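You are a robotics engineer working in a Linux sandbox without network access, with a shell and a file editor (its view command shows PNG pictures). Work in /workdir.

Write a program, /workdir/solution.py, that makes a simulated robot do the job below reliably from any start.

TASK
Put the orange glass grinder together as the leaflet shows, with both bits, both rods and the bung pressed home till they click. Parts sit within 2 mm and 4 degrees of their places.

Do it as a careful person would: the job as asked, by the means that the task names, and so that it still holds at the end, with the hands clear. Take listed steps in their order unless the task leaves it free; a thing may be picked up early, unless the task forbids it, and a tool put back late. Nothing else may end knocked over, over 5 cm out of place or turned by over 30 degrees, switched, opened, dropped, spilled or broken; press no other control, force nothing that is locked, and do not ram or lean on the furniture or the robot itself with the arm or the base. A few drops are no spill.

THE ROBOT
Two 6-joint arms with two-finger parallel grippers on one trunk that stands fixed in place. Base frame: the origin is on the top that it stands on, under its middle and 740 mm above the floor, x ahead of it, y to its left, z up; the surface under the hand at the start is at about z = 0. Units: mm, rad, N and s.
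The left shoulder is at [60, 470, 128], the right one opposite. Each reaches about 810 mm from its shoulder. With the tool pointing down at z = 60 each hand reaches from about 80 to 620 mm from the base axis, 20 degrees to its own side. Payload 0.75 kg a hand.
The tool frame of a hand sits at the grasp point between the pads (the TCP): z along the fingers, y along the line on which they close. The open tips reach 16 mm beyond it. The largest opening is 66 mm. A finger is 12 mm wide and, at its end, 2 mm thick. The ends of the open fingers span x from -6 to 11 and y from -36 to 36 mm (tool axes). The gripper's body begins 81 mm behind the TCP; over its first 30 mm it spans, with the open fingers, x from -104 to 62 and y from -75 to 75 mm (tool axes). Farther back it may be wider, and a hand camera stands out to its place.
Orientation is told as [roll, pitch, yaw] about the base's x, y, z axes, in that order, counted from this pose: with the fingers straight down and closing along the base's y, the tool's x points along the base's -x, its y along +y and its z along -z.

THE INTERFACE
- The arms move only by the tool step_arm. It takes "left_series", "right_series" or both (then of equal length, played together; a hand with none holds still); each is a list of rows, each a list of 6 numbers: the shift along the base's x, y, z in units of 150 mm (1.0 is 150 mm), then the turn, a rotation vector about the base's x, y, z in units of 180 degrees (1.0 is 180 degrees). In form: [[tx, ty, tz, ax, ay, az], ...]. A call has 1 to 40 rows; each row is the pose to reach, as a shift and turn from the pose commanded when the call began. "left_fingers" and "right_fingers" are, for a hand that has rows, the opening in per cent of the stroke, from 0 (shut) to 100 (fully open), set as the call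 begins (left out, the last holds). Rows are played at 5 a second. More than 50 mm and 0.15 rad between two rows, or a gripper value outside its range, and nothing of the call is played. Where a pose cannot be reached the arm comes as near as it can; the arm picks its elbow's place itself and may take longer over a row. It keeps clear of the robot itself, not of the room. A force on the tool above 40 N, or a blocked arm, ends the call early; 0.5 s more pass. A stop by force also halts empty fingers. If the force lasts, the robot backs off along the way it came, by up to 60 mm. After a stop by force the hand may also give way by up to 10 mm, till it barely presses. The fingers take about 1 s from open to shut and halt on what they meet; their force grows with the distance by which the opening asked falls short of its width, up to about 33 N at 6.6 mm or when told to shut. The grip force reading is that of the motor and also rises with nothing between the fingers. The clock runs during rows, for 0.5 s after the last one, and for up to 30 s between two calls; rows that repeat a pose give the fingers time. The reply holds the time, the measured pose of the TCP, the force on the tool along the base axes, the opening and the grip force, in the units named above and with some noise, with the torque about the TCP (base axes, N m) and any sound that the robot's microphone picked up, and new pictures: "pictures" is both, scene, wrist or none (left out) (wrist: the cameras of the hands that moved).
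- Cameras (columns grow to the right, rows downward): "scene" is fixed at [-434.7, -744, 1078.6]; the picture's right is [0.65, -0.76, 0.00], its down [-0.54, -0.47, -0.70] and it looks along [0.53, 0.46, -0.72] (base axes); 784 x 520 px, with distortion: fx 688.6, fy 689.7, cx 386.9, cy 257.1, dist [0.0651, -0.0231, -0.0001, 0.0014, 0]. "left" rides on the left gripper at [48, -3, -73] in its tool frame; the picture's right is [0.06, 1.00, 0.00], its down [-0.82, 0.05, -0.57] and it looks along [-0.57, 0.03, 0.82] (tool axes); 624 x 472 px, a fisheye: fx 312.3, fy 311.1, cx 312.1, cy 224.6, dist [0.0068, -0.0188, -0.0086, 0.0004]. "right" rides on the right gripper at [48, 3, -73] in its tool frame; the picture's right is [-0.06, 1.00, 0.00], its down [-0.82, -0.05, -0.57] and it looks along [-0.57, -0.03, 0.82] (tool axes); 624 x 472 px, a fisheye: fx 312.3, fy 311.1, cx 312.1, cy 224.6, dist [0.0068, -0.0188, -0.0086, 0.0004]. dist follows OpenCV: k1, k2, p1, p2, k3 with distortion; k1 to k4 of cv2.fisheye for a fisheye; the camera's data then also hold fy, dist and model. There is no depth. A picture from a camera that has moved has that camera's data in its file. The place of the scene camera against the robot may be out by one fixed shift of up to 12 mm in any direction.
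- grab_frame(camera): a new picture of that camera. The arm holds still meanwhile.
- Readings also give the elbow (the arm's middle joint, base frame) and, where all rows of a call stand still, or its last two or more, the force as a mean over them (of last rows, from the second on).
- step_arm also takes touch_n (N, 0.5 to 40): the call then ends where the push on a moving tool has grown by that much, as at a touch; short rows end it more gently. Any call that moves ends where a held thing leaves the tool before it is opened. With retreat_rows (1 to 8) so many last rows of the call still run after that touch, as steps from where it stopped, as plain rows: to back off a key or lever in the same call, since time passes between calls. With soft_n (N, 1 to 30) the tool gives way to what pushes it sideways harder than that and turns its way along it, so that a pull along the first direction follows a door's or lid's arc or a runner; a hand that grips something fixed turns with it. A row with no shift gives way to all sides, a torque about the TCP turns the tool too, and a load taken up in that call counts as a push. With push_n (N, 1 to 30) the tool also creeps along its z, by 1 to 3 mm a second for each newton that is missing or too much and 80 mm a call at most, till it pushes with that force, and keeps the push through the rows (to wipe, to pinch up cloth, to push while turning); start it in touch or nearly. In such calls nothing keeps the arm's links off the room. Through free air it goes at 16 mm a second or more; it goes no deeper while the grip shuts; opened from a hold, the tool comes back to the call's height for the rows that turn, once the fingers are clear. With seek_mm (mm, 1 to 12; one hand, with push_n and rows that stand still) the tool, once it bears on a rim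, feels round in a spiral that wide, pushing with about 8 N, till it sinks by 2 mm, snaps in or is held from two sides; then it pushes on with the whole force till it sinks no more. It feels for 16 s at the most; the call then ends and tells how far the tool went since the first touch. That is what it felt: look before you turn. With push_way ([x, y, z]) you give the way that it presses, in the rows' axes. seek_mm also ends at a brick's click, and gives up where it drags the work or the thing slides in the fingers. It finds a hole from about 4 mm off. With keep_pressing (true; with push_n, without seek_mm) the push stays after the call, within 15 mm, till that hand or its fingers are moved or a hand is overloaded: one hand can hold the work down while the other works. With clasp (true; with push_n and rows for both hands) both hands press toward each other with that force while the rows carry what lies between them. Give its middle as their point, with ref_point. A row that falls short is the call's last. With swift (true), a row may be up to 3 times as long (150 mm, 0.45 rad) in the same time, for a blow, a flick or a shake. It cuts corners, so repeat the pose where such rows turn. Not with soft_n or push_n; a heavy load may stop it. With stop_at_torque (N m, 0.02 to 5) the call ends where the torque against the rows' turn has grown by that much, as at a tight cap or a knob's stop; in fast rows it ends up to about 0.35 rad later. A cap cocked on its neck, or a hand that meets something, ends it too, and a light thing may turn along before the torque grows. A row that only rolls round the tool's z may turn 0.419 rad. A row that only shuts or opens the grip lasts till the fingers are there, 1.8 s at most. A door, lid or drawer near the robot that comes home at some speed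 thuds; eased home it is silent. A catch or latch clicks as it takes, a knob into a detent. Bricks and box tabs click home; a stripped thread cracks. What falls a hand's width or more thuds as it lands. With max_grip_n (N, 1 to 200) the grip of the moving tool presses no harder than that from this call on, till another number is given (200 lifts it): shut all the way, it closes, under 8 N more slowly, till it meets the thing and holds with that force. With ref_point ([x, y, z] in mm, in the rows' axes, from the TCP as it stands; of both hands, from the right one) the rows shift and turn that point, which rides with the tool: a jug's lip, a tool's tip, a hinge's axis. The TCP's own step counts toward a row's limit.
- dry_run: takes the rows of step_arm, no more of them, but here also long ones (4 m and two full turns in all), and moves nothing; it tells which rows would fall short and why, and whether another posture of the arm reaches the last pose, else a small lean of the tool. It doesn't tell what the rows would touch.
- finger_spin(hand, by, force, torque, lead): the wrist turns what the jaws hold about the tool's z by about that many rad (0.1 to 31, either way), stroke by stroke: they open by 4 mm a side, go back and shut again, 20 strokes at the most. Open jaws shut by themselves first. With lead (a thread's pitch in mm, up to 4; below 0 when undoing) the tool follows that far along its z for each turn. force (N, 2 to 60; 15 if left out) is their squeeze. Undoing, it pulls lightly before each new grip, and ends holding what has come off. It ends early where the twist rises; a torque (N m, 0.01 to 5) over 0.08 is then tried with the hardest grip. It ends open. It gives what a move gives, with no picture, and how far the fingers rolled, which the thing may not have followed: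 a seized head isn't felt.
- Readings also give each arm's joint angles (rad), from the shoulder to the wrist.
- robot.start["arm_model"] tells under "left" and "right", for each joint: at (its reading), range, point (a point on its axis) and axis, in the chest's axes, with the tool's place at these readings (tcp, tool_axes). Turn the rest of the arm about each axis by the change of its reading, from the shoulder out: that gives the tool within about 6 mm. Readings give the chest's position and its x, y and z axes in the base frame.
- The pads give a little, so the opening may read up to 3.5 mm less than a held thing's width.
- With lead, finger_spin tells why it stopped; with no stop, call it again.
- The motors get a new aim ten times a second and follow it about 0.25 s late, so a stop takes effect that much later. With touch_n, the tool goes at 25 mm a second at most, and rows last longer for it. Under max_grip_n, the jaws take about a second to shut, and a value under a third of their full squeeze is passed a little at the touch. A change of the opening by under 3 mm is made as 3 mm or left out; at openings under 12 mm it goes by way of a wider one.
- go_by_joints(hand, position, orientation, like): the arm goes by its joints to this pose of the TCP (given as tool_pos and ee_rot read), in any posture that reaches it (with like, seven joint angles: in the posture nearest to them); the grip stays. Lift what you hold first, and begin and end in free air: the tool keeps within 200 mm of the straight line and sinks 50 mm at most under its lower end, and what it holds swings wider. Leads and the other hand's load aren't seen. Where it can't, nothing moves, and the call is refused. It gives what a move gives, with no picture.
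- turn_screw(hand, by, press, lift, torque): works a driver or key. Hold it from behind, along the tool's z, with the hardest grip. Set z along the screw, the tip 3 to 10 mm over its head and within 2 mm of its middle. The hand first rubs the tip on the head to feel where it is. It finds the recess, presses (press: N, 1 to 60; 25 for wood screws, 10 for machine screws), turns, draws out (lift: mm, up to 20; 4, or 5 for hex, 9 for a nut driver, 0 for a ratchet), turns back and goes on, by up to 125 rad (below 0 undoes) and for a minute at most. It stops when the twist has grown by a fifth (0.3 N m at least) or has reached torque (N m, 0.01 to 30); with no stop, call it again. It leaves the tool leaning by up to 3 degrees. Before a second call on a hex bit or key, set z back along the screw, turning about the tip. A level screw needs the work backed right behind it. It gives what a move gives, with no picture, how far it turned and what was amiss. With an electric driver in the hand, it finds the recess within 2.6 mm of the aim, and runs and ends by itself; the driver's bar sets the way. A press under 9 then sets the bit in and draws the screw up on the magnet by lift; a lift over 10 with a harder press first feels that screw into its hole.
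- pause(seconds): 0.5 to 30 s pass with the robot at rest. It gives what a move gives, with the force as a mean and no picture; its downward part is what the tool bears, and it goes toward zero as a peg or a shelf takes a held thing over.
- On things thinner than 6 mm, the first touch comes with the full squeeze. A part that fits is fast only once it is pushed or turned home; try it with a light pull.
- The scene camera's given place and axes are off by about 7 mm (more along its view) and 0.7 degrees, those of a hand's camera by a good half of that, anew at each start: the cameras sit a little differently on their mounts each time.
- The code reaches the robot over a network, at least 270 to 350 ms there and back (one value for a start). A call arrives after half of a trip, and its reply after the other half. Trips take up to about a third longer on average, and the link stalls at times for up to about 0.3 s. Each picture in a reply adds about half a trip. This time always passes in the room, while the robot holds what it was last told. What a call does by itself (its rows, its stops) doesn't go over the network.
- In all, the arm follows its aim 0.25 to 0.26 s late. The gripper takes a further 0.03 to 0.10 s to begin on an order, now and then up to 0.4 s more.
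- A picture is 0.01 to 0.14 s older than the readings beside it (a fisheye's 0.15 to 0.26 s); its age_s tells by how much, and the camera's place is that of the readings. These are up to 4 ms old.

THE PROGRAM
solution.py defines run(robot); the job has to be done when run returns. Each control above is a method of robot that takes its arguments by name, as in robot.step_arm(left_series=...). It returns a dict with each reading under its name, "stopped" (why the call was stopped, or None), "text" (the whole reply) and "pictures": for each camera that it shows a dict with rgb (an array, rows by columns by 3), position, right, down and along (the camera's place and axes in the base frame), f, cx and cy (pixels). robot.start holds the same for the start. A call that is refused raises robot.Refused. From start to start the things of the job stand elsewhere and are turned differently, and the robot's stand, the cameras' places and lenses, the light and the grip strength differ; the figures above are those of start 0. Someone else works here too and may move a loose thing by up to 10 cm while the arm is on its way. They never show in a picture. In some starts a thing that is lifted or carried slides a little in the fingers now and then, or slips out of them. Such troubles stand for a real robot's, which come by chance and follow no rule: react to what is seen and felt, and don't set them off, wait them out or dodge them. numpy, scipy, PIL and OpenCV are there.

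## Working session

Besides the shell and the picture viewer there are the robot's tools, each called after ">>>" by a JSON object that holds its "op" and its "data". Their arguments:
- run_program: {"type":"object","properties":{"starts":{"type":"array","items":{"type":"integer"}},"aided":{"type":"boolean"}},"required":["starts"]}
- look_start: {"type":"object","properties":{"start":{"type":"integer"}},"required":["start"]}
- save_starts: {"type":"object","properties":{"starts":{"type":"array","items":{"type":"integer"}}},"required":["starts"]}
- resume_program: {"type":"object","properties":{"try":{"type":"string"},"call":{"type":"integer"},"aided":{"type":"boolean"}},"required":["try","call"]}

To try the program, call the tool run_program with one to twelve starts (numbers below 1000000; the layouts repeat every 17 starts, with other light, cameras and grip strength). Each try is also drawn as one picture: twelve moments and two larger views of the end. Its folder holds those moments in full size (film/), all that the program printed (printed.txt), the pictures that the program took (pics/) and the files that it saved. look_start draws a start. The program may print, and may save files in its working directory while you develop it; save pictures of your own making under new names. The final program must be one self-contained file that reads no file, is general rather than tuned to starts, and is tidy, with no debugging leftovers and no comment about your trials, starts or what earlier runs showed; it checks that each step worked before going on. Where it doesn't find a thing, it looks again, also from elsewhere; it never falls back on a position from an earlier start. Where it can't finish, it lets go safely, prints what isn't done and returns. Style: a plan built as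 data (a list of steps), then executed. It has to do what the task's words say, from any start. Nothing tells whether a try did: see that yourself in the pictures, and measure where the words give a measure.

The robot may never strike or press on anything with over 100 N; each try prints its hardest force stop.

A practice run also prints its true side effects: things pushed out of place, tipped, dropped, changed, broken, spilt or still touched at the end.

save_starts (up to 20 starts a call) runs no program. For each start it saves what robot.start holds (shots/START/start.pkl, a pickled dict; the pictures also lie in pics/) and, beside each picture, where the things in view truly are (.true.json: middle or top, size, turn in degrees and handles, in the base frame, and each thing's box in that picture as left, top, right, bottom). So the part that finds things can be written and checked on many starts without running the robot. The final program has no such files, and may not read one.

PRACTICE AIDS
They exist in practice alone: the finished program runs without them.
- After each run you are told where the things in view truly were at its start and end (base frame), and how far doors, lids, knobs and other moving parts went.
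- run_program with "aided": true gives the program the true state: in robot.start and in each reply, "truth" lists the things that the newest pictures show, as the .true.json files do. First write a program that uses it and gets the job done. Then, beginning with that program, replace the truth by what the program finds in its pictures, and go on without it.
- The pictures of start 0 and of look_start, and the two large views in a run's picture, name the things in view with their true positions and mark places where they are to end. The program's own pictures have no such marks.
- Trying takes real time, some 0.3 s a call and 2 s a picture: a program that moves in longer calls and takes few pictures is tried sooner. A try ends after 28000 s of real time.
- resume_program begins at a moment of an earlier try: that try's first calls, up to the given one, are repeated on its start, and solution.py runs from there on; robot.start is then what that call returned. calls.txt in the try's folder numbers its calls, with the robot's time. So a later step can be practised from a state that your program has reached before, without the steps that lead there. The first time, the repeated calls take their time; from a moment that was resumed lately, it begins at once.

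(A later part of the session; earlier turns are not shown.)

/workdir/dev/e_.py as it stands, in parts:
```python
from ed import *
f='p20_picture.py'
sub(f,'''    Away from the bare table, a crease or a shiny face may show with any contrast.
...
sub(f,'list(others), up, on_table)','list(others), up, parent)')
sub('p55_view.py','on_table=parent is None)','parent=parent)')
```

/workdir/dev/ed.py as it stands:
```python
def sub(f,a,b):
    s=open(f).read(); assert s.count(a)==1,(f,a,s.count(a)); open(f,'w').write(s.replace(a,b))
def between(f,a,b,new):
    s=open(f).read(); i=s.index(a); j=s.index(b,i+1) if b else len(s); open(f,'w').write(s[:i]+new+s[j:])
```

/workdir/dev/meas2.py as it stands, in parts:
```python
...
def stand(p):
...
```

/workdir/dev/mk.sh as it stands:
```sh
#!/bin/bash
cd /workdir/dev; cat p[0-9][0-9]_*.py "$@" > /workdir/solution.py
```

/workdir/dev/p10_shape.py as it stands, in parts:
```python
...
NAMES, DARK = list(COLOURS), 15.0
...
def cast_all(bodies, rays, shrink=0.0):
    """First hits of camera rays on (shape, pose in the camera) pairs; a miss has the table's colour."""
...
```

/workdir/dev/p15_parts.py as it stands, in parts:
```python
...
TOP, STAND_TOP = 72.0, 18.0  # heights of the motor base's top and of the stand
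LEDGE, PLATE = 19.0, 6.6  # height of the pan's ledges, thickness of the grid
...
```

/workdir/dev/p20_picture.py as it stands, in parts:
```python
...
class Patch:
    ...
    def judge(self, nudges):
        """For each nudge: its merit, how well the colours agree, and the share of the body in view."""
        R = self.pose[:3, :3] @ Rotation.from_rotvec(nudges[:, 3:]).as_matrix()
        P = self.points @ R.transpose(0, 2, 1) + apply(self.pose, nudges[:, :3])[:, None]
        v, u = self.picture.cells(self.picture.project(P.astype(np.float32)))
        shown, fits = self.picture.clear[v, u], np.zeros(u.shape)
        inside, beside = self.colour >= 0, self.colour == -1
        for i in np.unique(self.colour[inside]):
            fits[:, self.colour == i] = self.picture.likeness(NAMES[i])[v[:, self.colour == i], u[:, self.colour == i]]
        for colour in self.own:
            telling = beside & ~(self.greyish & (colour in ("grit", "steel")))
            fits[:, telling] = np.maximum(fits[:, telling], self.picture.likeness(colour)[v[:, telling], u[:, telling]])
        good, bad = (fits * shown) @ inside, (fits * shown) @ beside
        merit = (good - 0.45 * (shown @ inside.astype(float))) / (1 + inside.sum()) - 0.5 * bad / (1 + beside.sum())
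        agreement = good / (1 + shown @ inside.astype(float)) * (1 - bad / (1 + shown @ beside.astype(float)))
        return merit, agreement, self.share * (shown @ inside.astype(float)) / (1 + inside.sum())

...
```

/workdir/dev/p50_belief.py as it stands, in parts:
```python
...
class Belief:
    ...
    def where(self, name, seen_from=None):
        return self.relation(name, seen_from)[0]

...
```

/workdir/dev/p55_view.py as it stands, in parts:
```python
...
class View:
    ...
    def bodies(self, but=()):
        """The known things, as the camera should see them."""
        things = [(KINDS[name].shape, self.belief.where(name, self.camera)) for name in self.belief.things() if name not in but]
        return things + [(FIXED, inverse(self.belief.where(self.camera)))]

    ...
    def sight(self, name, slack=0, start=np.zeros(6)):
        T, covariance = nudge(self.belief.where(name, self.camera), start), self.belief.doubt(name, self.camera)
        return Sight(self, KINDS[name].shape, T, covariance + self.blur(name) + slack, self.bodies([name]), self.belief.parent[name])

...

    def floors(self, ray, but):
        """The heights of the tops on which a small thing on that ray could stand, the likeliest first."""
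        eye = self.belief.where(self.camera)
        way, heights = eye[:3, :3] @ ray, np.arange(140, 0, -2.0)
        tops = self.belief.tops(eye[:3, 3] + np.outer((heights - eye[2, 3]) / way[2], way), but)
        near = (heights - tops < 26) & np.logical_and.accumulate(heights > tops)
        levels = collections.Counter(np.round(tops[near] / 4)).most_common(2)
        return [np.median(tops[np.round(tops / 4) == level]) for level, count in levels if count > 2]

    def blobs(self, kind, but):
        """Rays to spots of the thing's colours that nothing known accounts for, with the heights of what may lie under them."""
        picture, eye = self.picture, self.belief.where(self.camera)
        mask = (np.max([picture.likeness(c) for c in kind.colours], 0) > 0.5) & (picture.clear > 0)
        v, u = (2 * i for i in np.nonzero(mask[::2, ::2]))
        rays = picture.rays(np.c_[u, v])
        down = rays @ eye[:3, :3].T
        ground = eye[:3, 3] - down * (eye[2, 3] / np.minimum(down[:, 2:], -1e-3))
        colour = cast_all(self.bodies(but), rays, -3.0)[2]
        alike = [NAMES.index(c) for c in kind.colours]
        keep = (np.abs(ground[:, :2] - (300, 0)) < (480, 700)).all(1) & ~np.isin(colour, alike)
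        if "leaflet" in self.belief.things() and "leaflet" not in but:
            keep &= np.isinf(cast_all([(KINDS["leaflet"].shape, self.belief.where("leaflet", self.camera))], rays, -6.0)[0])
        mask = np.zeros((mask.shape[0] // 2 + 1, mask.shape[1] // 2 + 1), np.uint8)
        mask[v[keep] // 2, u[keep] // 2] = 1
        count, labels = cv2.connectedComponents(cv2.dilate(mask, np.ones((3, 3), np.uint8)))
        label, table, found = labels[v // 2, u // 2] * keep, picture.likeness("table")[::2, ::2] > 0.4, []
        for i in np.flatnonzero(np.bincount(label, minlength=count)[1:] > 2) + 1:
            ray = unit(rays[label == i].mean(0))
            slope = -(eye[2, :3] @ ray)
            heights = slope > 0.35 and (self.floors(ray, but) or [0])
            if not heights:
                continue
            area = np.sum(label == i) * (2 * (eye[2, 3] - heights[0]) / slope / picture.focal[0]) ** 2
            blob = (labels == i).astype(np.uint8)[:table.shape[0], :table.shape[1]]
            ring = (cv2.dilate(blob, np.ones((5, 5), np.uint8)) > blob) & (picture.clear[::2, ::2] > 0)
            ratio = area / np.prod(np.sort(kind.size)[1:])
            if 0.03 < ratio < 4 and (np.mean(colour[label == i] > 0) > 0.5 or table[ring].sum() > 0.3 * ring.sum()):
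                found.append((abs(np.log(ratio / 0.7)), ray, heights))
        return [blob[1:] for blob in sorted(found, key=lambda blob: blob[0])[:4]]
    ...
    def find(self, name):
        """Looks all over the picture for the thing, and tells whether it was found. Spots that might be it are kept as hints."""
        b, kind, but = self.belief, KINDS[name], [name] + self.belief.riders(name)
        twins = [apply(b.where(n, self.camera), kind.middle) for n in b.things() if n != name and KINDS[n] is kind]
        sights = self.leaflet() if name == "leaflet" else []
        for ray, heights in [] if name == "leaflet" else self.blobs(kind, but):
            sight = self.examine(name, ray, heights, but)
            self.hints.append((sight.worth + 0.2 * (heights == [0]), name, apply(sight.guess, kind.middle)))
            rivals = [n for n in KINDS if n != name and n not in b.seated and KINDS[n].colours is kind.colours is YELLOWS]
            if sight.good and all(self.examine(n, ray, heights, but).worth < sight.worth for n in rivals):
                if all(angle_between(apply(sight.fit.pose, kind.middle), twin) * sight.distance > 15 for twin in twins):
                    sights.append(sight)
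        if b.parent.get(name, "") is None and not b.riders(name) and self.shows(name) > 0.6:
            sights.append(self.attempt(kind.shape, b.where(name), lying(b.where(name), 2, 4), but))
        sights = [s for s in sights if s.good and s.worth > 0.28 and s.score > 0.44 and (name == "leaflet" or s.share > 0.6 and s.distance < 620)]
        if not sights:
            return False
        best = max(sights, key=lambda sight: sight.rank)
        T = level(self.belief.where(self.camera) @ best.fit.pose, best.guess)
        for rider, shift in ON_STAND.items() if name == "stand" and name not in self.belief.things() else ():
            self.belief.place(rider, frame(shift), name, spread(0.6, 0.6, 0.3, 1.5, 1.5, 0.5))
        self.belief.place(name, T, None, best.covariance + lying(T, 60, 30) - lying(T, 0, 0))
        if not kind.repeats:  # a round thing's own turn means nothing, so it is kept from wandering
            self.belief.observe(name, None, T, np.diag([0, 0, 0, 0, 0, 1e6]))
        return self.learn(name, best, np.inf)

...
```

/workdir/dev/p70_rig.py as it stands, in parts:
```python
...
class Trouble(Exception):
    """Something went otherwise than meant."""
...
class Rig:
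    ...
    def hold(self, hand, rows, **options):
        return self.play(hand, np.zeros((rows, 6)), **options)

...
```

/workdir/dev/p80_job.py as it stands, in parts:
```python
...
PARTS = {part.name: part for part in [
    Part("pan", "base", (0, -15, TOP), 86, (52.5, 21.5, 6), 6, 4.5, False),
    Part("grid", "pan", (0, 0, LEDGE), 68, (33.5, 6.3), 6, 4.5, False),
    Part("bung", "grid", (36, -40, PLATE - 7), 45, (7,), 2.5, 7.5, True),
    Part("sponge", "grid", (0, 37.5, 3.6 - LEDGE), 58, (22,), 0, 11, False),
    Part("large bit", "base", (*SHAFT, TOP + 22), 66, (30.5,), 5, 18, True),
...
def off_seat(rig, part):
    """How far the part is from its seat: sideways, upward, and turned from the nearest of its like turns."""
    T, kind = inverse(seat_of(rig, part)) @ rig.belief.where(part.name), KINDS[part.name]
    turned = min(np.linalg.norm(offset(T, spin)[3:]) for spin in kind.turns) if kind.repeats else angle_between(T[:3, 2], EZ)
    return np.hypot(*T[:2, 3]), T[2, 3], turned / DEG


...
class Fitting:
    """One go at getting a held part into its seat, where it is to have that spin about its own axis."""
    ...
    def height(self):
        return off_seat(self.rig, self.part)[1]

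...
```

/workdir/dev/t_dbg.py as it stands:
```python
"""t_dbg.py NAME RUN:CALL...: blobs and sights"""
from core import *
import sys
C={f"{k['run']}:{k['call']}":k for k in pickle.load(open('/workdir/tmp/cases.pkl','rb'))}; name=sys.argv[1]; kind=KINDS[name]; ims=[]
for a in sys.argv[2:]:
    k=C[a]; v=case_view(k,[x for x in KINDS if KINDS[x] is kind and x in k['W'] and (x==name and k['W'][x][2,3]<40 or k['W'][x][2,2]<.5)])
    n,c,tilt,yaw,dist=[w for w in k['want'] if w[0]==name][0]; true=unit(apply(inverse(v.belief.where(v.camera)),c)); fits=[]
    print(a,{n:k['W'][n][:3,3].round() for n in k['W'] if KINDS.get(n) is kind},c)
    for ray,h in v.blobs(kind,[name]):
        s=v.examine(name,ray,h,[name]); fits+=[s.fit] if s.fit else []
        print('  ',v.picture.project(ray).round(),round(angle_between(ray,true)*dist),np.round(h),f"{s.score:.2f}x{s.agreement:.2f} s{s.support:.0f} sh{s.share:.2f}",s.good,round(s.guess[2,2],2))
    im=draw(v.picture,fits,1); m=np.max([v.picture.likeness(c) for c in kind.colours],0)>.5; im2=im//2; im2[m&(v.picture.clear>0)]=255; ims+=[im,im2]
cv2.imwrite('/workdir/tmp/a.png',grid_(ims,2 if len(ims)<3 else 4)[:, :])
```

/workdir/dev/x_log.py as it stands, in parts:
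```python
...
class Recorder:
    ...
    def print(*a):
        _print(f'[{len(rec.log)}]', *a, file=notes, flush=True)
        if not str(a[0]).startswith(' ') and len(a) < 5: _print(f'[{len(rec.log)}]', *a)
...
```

View /workdir/tmp/a.png

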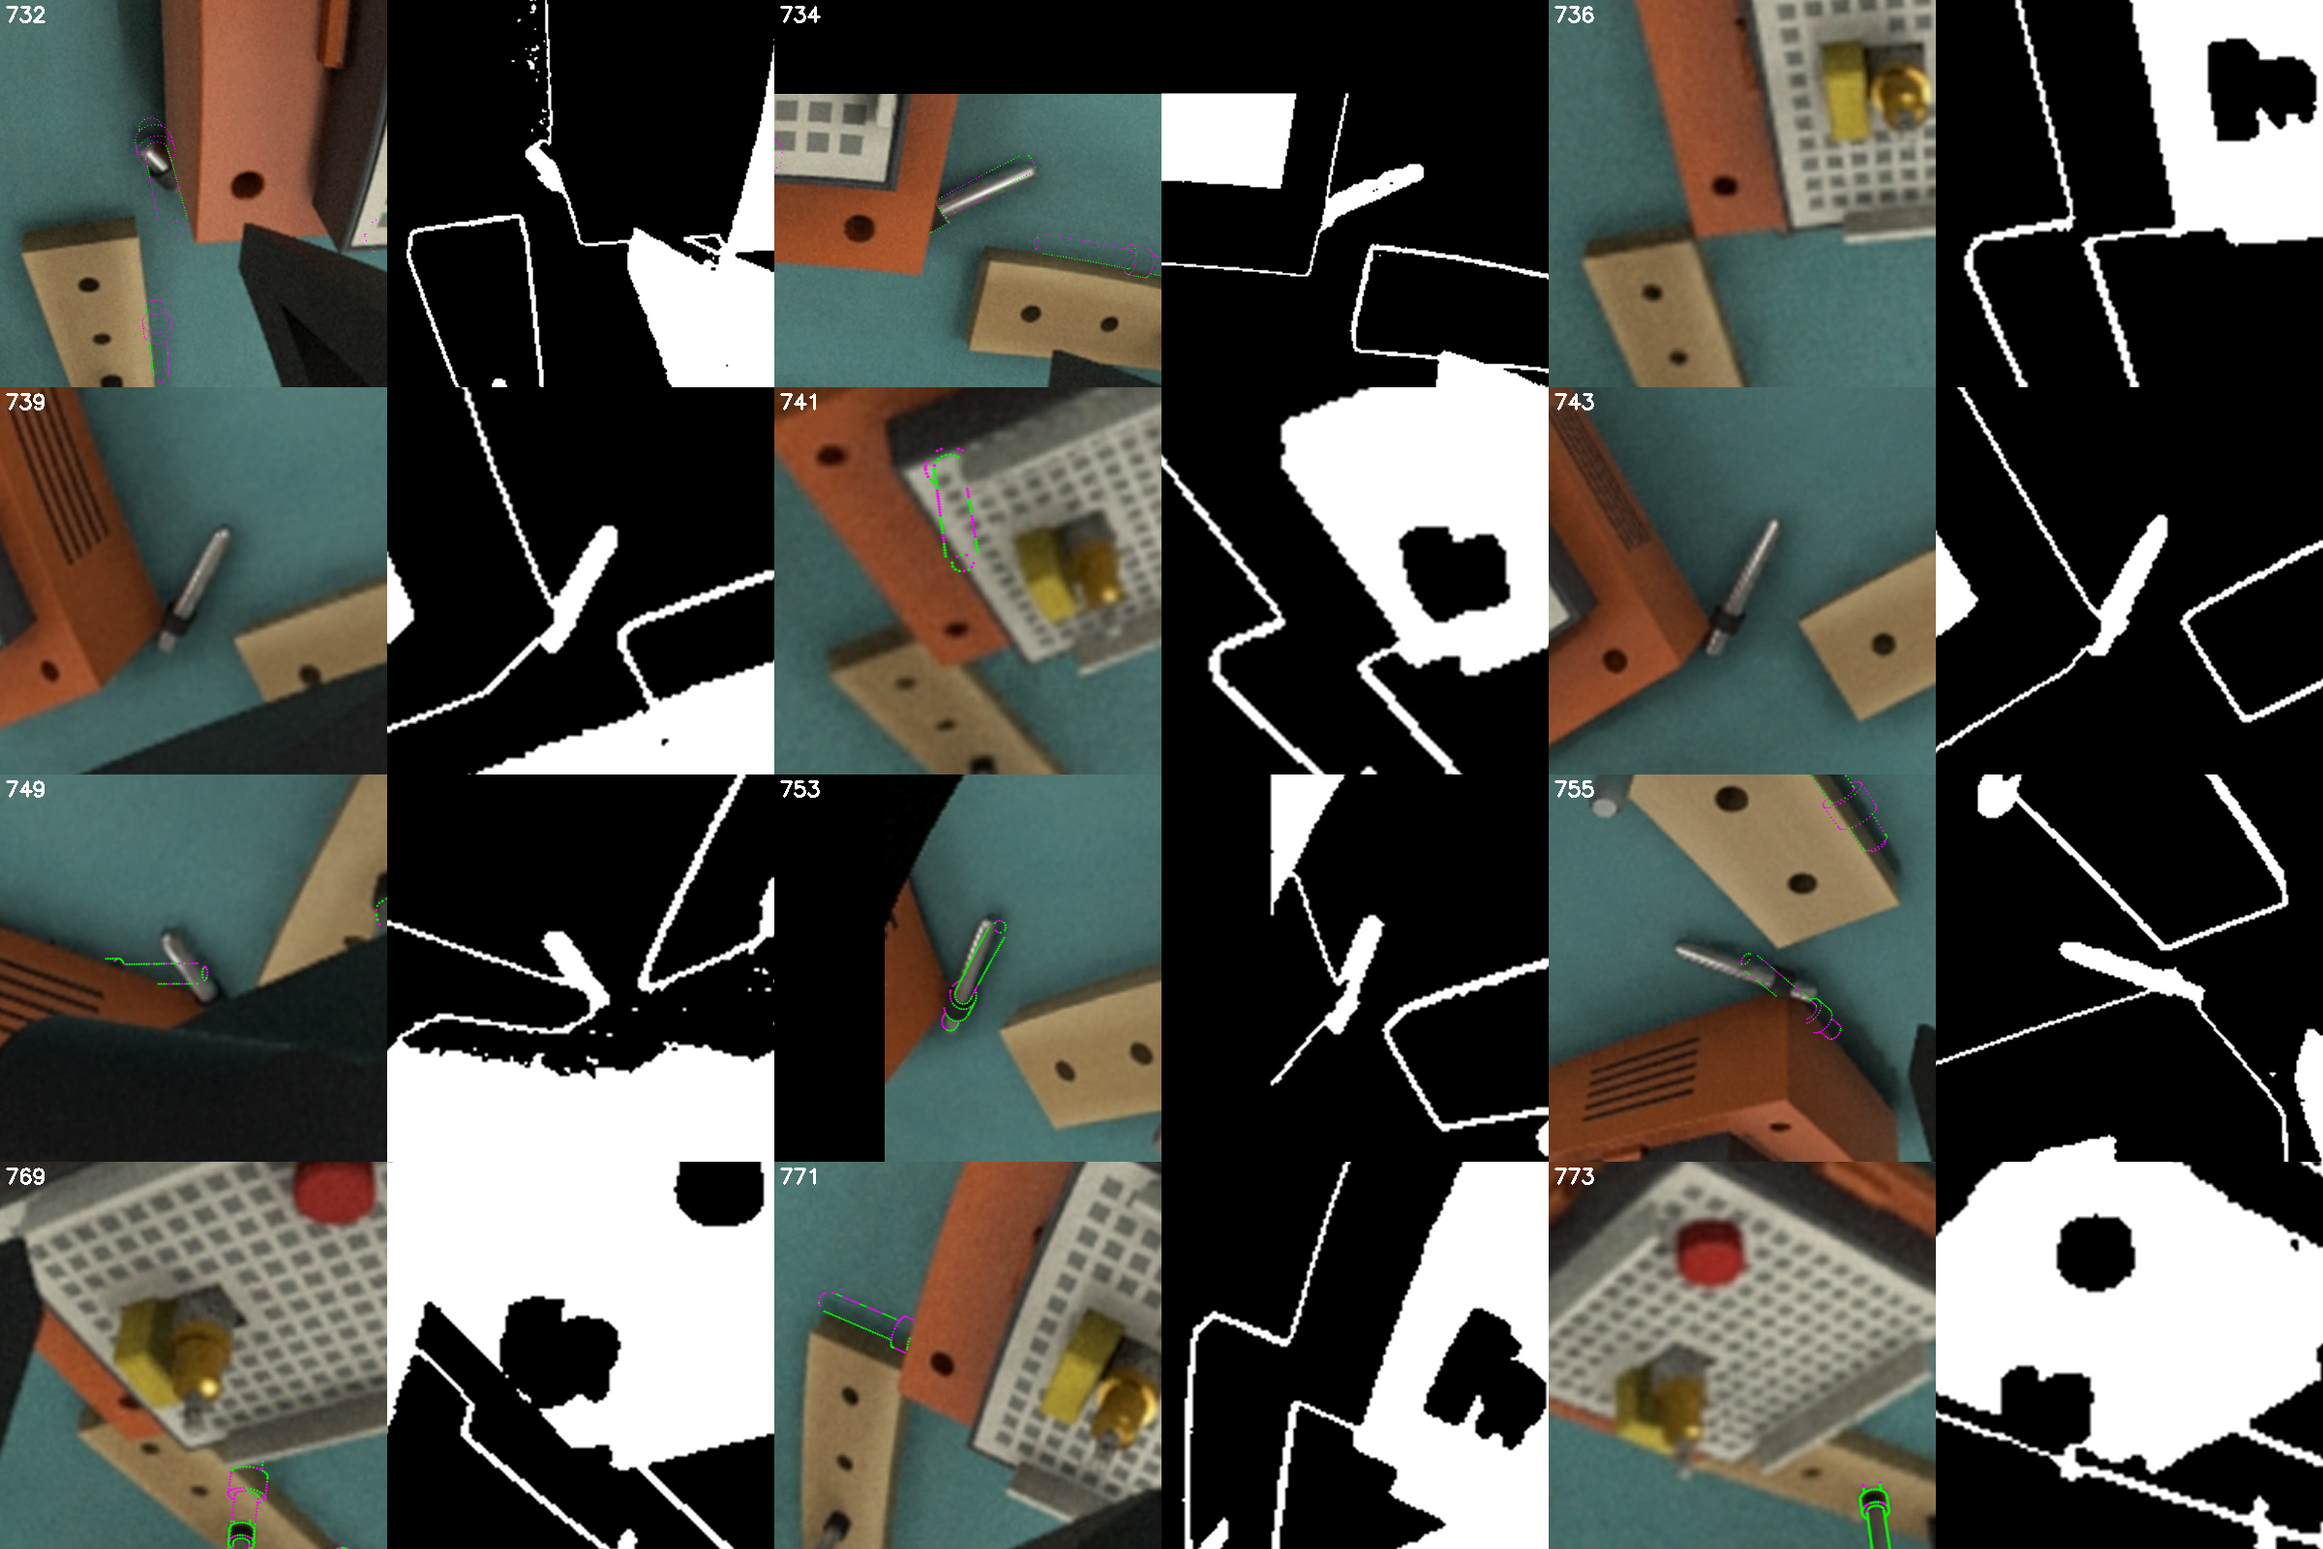

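```bash
cd /workdir/dev; export OMP_NUM_THREADS=1; python3 - <<'E'
from ed import *
sub('p55_view.py','''        colour = cast_all(self.bodies(but), rays, -3.0)[2]
        alike = [NAMES.index(c) for c in kind.colours]
        keep = (np.abs(ground[:, :2] - (300, 0)) < (480, 700)).all(1) & ~np.isin(colour, alike)
''','''        colour, inner = (cast_all(self.bodies(but), rays, shrink)[2] for shrink in (-3.0, 1.5))
        alike = [NAMES.index(c) for c in kind.colours + ["white"] * ("steel" in kind.colours)]
        keep = (np.abs(ground[:, :2] - (300, 0)) < (480, 700)).all(1) & ~np.isin(colour, alike)
        keep &= (colour > 0) == (inner > 0)  # along an outline, colours mix
''')
sub('p55_view.py','* sight.distance > 15 for twin','* sight.distance > 25 for twin')
E
python3 t_on.py 039_start16 "first rod" 729 810 | awk '/dist/{h=$0;next} {if(h!=""){print h; h=""} if($2<30 || $0 ~ /True/) print}' | cut -c1-110
```

```text
732 dist 239 [286.0, 69.0, 7.0] 94 px [386. 147.]
    off 25 h [0.] 0.24x0.42 s11 sh0.99 False -0.06 
734 dist 241 [286.0, 69.0, 7.0] 94 px [364.  65.]
    off 10 h [0.] 0.49x0.41 s11 sh0.60 False -0.07 
    off 171 h [122.] 0.51x0.92 s58 sh0.99 True -0.06 []
736 dist 473 [286.0, 69.0, 7.0] 94 px [287. 141.]
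    off 82 h [116.] 0.42x0.96 s16 sh0.95 True -0.06 []
    off 197 h [110.] 0.38x1.00 s21 sh0.99 True -0.06 []
739 dist 500 [286.0, 69.0, 7.0] 94 px [122. 143.]
    off 2 h [0.] 0.59x0.95 s11 sh0.99 True -0.06 []
    off 163 h [98.] 0.56x1.00 s18 sh0.99 True -0.06 []
741 dist 598 [286.0, 69.0, 7.0] 94 px [371. 307.]
743 dist 402 [286.0, 69.0, 7.0] 94 px [244.  80.]
    off 1 h [0.] 0.59x0.62 s14 sh0.99 True -0.07 []
    off 234 h [54.] 0.72x0.59 s13 sh0.98 True 1.0 []
749 dist 445 [286.0, 69.0, 7.0] 94 px [126. 201.]
    off 8 h [0.] 0.39x0.35 s7 sh0.89 False -0.06 
753 dist 425 [286.0, 69.0, 7.0] 94 px [ 31. 114.]
    off 1 h [0.] 0.60x0.62 s12 sh0.95 True -0.06 []
755 dist 325 [286.0, 69.0, 7.0] 94 px [309. 145.]
    off 3 h [0.] 0.53x0.89 s15 sh0.99 True -0.06 []
769 dist 441 [286.0, 69.0, 7.0] 94 px [257. 222.]
    off 9 h [0] 0.00x0.00 s0 sh0.00 False 1.0 
771 dist 427 [286.0, 69.0, 7.0] 94 px [125. 131.]
    off 190 h [110.] 0.52x1.00 s29 sh0.99 True -0.06 []
773 dist 584 [286.0, 69.0, 7.0] 94 px [332. 172.]
    off 32 h [98.] 0.65x1.00 s8 sh0.50 True -0.06 []
776 dist 519 [286.0, 69.0, 7.0] 94 px [259. 248.]
    off 2 h [0.] 0.53x0.81 s9 sh0.99 True -0.06 []
778 dist 577 [286.0, 69.0, 7.0] 94 px [555. 178.]
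    off 136 h [110.] 0.41x1.00 s16 sh0.99 True -0.06 []
782 dist 386 [286.0, 69.0, 7.0] 94 px [509.  31.]
    off 110 h [130.] 0.43x0.92 s35 sh0.99 True -0.06 []
    off 18 h [0.] 0.57x0.49 s4 sh0.58 False -0.06 
784 dist 530 [286.0, 69.0, 7.0] 94 px [260. 133.]
    off 80 h [ 98. 110.] 0.39x1.00 s12 sh0.99 True -0.06 []
786 dist 426 [286.0, 69.0, 7.0] 94 px [258. 272.]
    off 27 h [0] 0.00x0.00 s0 sh0.00 False 1.0 
    off 138 h [110.] 0.40x0.89 s21 sh0.99 True 1.0 []
788 dist 443 [286.0, 69.0, 7.0] 94 px [154. 134.]
    off 86 h [98.] 0.52x1.00 s14 sh0.59 True -0.06 []
790 dist 582 [286.0, 69.0, 7.0] 94 px [335. 173.]
    off 38 h [98.] 0.44x1.00 s13 sh0.99 True -0.06 []
793 dist 501 [286.0, 69.0, 7.0] 94 px [124. 144.]
    off 1 h [0.] 0.58x0.95 s11 sh0.99 True -0.06 []
    off 166 h [98.] 0.39x0.87 s10 sh0.72 True -0.06 []
795 dist 599 [286.0, 69.0, 7.0] 94 px [372. 306.]
797 dist 404 [286.0, 69.0, 7.0] 94 px [244.  81.]
    off 1 h [0.] 0.58x0.73 s13 sh0.99 True -0.06 []
    off 179 h [116.] 0.40x1.00 s15 sh0.99 True -0.06 []
    off 236 h [54.] 0.48x0.54 s15 sh0.87 True -0.06 []
801 dist 517 [286.0, 69.0, 7.0] 94 px [294. 173.]
    off 59 h [0] 0.66x0.53 s9 sh0.06 True 1.0 []
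805 dist 484 [286.0, 69.0, 7.0] 94 px [158. 148.]
    off 1 h [0.] 0.60x0.74 s10 sh0.99 True -0.06 []
```

```bash
cd /workdir/dev; export OMP_NUM_THREADS=1; python3 - <<'E'
from ed import *
sub('p20_picture.py','''            telling = beside & ~(self.greyish & (colour in ("grit", "steel")))
''','''            telling = beside & ~self.greyish if colour == "grit" else beside
''')
E
python3 t_on.py 039_start16 "first rod" 729 810 | awk '/dist/{h=$0;next} { if($0 ~ /True/) {if(h!=""){print h; h=""} print}}' | cut -c1-110; python3 mkcases.py | tail -1; (python3 t_find.py bung 4; python3 t_find.py "first rod" 1; python3 t_find.py shield 1) > ../tmp/f1.txt 2>&1 & (python3 t_find.py "large bit" 5;  python3 t_find.py "small bit" 5; python3 t_find.py sponge 5) > ../tmp/f2.txt 2>&1; wait; cat ../tmp/f1.txt ../tmp/f2.txt | cut -c1-330
```

```text
734 dist 241 [286.0, 69.0, 7.0] 94 px [364.  65.]
    off 171 h [122.] 0.51x0.57 s55 sh0.93 True -0.06 []
739 dist 500 [286.0, 69.0, 7.0] 94 px [122. 143.]
    off 2 h [0.] 0.59x0.95 s11 sh0.99 True -0.06 []
743 dist 402 [286.0, 69.0, 7.0] 94 px [244.  80.]
    off 1 h [0.] 0.59x0.62 s14 sh0.99 True -0.07 []
    off 234 h [54.] 0.72x0.59 s13 sh0.98 True 1.0 []
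753 dist 425 [286.0, 69.0, 7.0] 94 px [ 31. 114.]
    off 1 h [0.] 0.60x0.62 s12 sh0.95 True -0.06 []
755 dist 325 [286.0, 69.0, 7.0] 94 px [309. 145.]
    off 3 h [0.] 0.53x0.89 s15 sh0.99 True -0.06 []
776 dist 519 [286.0, 69.0, 7.0] 94 px [259. 248.]
    off 2 h [0.] 0.53x0.81 s9 sh0.99 True -0.06 []
778 dist 577 [286.0, 69.0, 7.0] 94 px [555. 178.]
    off 136 h [110.] 0.50x0.60 s15 sh0.99 True 1.0 []
793 dist 501 [286.0, 69.0, 7.0] 94 px [124. 144.]
    off 1 h [0.] 0.58x0.95 s11 sh0.99 True -0.06 []
797 dist 404 [286.0, 69.0, 7.0] 94 px [244.  81.]
    off 1 h [0.] 0.58x0.73 s13 sh0.99 True -0.06 []
    off 236 h [54.] 0.48x0.63 s9 sh0.99 True 1.0 []
801 dist 517 [286.0, 69.0, 7.0] 94 px [294. 173.]
    off 59 h [0] 0.66x0.53 s9 sh0.06 True 1.0 []
805 dist 484 [286.0, 69.0, 7.0] 94 px [158. 148.]
    off 1 h [0.] 0.60x0.74 s10 sh0.99 True -0.06 []
[(('bung', 0), 152), (('bung', 40), 19), (('bung', 90), 67), (('bung', 180), 8), (('first rod', 90), 33), (('large bit', 0), 164), (('large bit', 90), 16), (('shield', 90), 9), (('shield', 100), 37), (('small bit', 0), 158), (('sponge', 0), 163), (('sponge', 90), 17)]
020_start3 21 90 248 none 
020_start3 23 90 226 none 
020_start3 25 90 207 none 
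020_start3 32 90 199 none 
030_start3 21 90 248 none 
030_start3 23 90 226 none 
030_start3 25 90 206 none 
030_start3 32 90 199 none 
030_start5 183 90 184 wrong got 46 err 5 dz -1.7 0.63x0.89 s20
032_start32 29 45 255 none 
036_start3 19 90 245 wrong got 0 err 3 dz -1.6 0.61x0.85 s24
036_start3 21 90 203 wrong got 46 err 5 dz -1.6 0.63x0.81 s26
039_start3 21 90 248 none 
039_start3 23 90 227 none 
039_start3 25 90 208 none 
039_start3 32 90 200 none 
[((0, 'far', 'ok'), 10), ((0, 'far', 'wrong'), 4), ((0, 'near', 'ok'), 24), ((45, 'far', 'none'), 3), ((45, 'far', 'ok'), 4), ((45, 'far', 'wrong'), 1), ((45, 'near', 'none'), 1), ((45, 'near', 'ok'), 10), ((90, 'far', 'none'), 3), ((90, 'far', 'ok'), 8), ((90, 'far', 'wrong'), 1), ((90, 'near', 'none'), 12), ((90, 'near', 'ok')
039_start16 732 94 239 none 
039_start16 734 94 241 wrong got 90 err 122 dz 119.2 0.51x0.57 s55
[((90, 'far', 'none'), 3), ((90, 'far', 'ok'), 5), ((90, 'near', 'none'), 1), ((90, 'near', 'ok'), 23), ((90, 'near', 'wrong'), 1)] 0.89 s each
036_start5 226 90 127 none 
037_start1 198 95 173 none 
037_start1 200 95 141 none 
037_start1 202 95 108 none 
037_start1 209 95 92 none 
037_start1 265 95 113 none 
037_start1 272 95 98 none 
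037_start5 171 95 184 none 
037_start5 265 95 128 none 
037_start7 217 95 180 none 
037_start7 219 95 144 none 
037_start7 221 95 112 none 
037_start7 228 95 94 none 
037_start7 261 95 117 none 
037_start7 268 95 100 none 
038_start1 229 95 172 none 
038_start1 231 95 143 none 
038_start1 233 95 108 none 
038_start1 240 95 92 none 
038_start5 178 95 183 none 
038_start5 180 95 145 none 
038_start7 208 95 116 none 
038_start7 215 95 99 none 
[((90, 'far', 'ok'), 10), ((90, 'near', 'none'), 23), ((90, 'near', 'ok'), 13)] 4.24 s each
[((0, 'far', 'none'), 3), ((0, 'far', 'ok'), 10), ((0, 'far', 'wrong'), 1), ((0, 'near', 'ok'), 19), ((90, 'near', 'ok'), 16)] 2.05 s each
[((0, 'far', 'none'), 5), ((0, 'far', 'ok'), 6), ((0, 'near', 'ok'), 20)] 1.86 s each
039_start16 450 90 86 none 
[((0, 'far', 'ok'), 11), ((0, 'far', 'wrong'), 2), ((0, 'near', 'ok'), 20), ((90, 'far', 'ok'), 2), ((90, 'near', 'none'), 1), ((90, 'near', 'ok'), 14)] 2.42 s each
```

```bash
cd /workdir/dev; export OMP_NUM_THREADS=1; python3 - <<'E'
from ed import *
between('p55_view.py','    def floors(self','    def blobs(self','''    def floors(self, ray, but):
        """The heights of the flat tops on which a small thing on that ray could stand."""
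        eye = self.belief.where(self.camera)
        way, heights = eye[:3, :3] @ ray, np.arange(140, 0, -2.0)
        tops = self.belief.tops(eye[:3, 3] + np.outer((heights - eye[2, 3]) / way[2], way), but)
        tops = tops[(heights - tops < 26) & np.logical_and.accumulate(heights > tops)]
        return [floor for floor in (0, STAND_TOP, TOP, TOP + LEDGE + PLATE) if np.sum(np.abs(tops - floor) < 5) > 2]

''')
sub('p55_view.py','''            heights = slope > 0.35 and (self.floors(ray, but) or [0])
''','''            heights = slope > 0.35 and self.floors(ray, but)
''')
E
python3 t_dbg.py bung 039_start3:21 039_start3:25 039_start3:32 032_start32:29; cp core.py old36/; cp t_find.py old36/; cd old36; python3 t_find.py bung 4 | cut -c1-600
```

```text
039_start3:21 {'bung': array([427., 187.,  11.])} [436. 185.  11.]
   [543. 162.] 10 [ 0. 18.] 0.82x0.83 s19 sh0.56 True 0.0
039_start3:25 {'bung': array([427., 186.,  11.])} [436. 185.  11.]
   [593. 203.] 11 [ 0. 18.] 0.86x0.69 s17 sh0.37 True -0.0
039_start3:32 {'bung': array([428., 186.,  11.])} [436. 185.  11.]
   [612. 221.] 12 [ 0. 18.] 0.89x0.56 s16 sh0.33 True -0.0
032_start32:29 {'bung': array([359., 130.,   3.])} [356. 128.  10.]
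020_start3 21 90 248 none 
020_start3 23 90 226 none 
020_start3 25 90 207 none 
020_start3 32 90 199 none 
030_start3 21 90 248 none 
030_start3 23 90 226 none 
030_start3 25 90 206 none 
030_start3 32 90 199 none 
030_start5 183 90 184 wrong got 46 err 5 dz -1.7 0.63x0.89 s20
032_start32 29 45 255 none 
036_start3 21 90 203 wrong got 180 err 8 dz -1.3 0.46x0.87 s25
039_start3 21 90 248 none 
039_start3 23 90 227 none 
039_start3 25 90 208 none 
039_start3 32 90 200 none 
[((0, 'far', 'ok'), 10), ((0, 'far', 'wrong'), 4), ((0, 'near', 'ok'), 24), ((45, 'far', 'none'), 3), ((45, 'far', 'ok'), 3), ((45, 'far', 'wrong'), 2), ((45, 'near', 'none'), 1), ((45, 'near', 'ok'), 10), ((90, 'far', 'none'), 2), ((90, 'far', 'ok'), 8), ((90, 'far', 'wrong'), 2), ((90, 'near', 'none'), 12), ((90, 'near', 'ok'), 41), ((90, 'near', 'wrong'), 2), ((180, 'near', 'ok'), 8)] 1.32 s each
```

View /workdir/tmp/a.png

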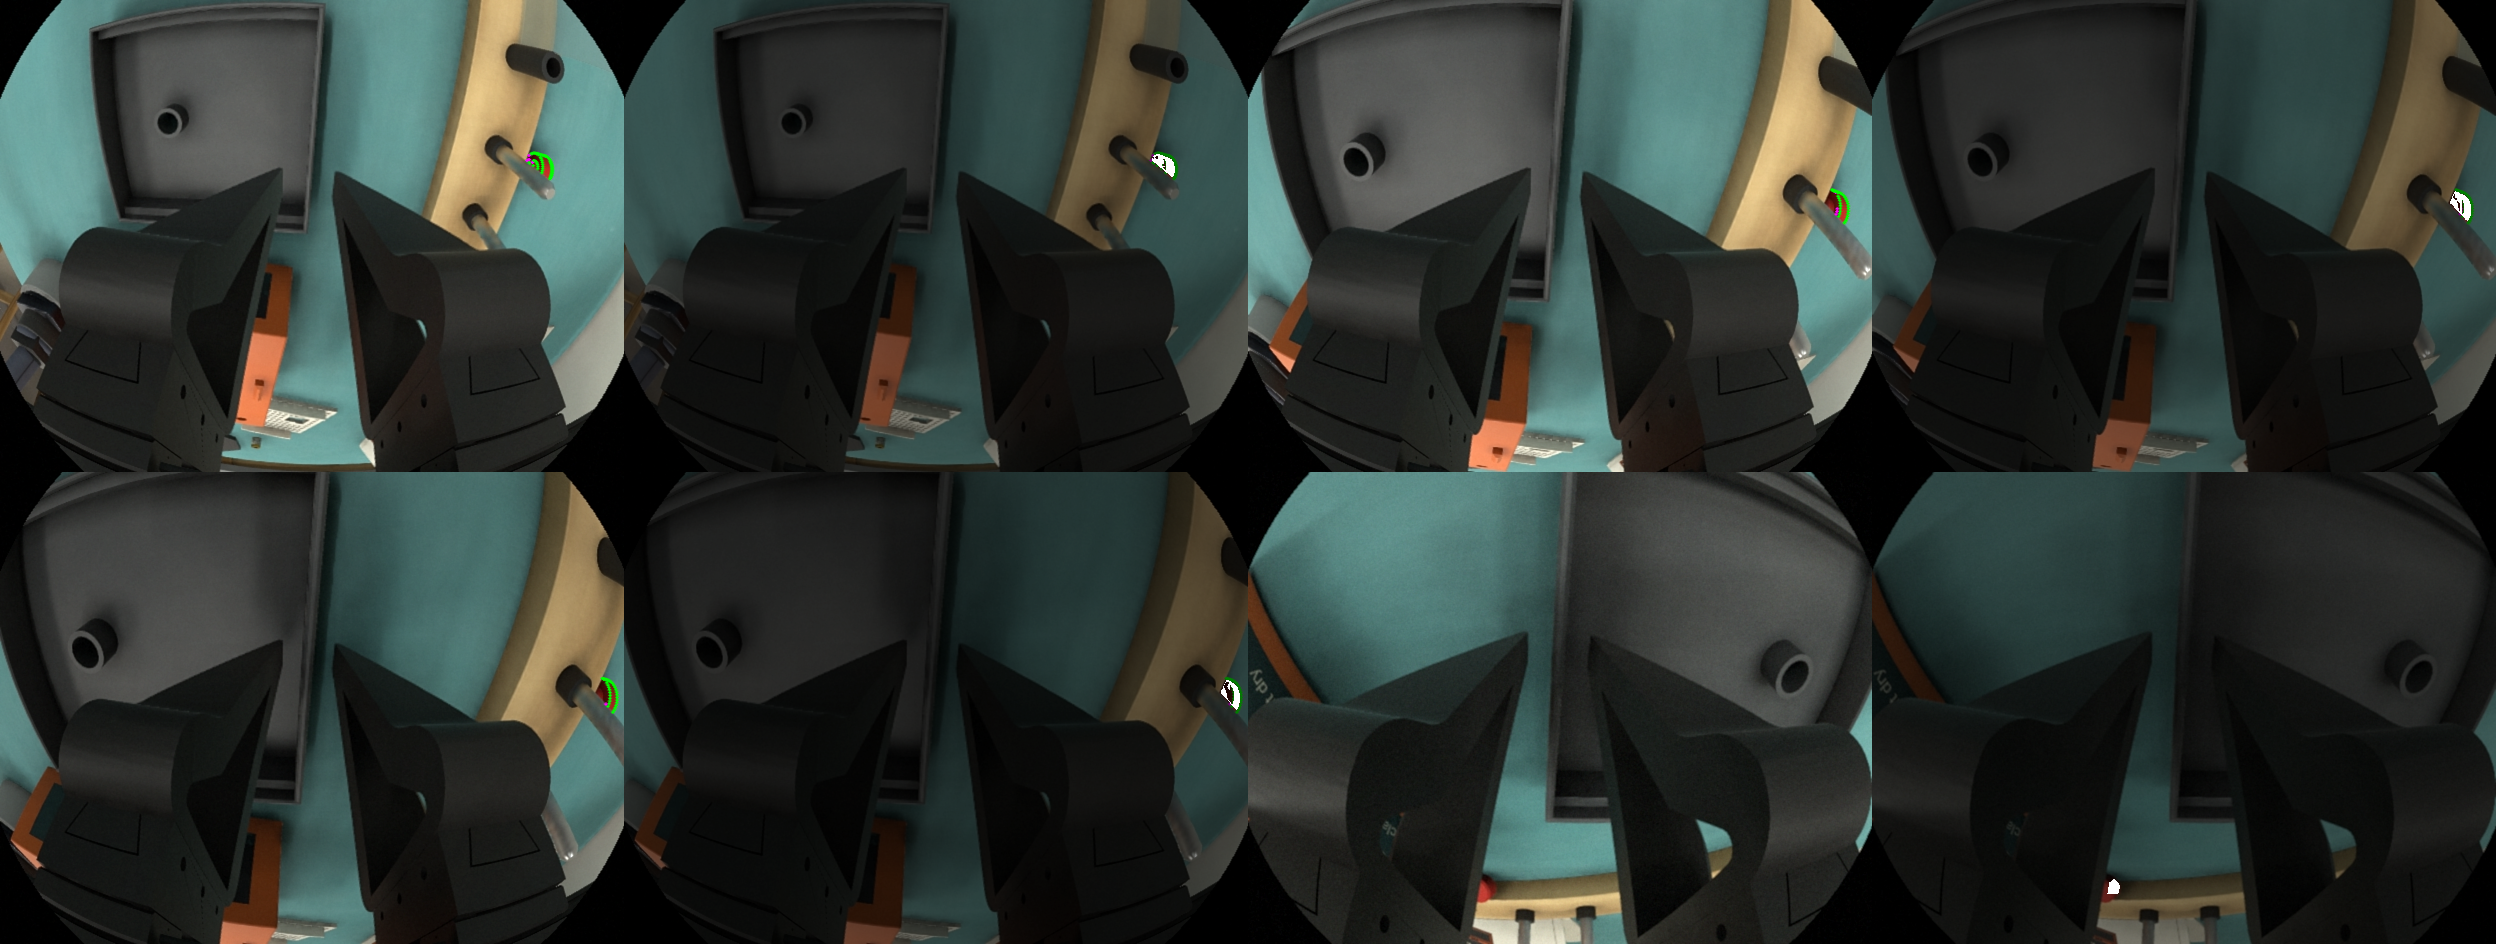

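```bash
cd /workdir/dev; export OMP_NUM_THREADS=1; python3 - <<'E'
from ed import *
sub('p55_view.py','''            heights = slope > 0.35 and self.floors(ray, but)
''','''            heights = slope > 0.35 and (self.floors(ray, but) or [0] * int(kind.size.max() > 100))
''')
E
cat > x_over.py <<'E'

_look = Fitting.look
DROP = None
_rng = None
def look(s):
    global _rng, DROP
    rig = s.rig
    if _rng is None:
        _rng = np.random.default_rng(int(abs(rig.robot.start["left_tool_pos"][0] * 10)) + 2)
        DROP = set(_rng.permutation(list(PARTS))[:4])
    if s.name in DROP and s.height() > s.part.rims[0] + 5 and _rng.random() < 0.5:
        DROP.discard(s.name)
        print(f"{s.name}: DROPPED at {np.round(off_seat(rig, s.part))}")
        rig.hold(s.hand, 3, opening=rig.grips[s.hand].width + 3.5)
        rig.hold(s.hand, 3, opening=rig.grips[s.hand].width + 14)
        rig.hold(s.hand, 7, opening=0)
        raise Trouble("let fall")
    return _look(s)
Fitting.look = look
ATTEMPTS = 7
E
./mk.sh x_over.py x_log.py
```

```text
(no output)
```

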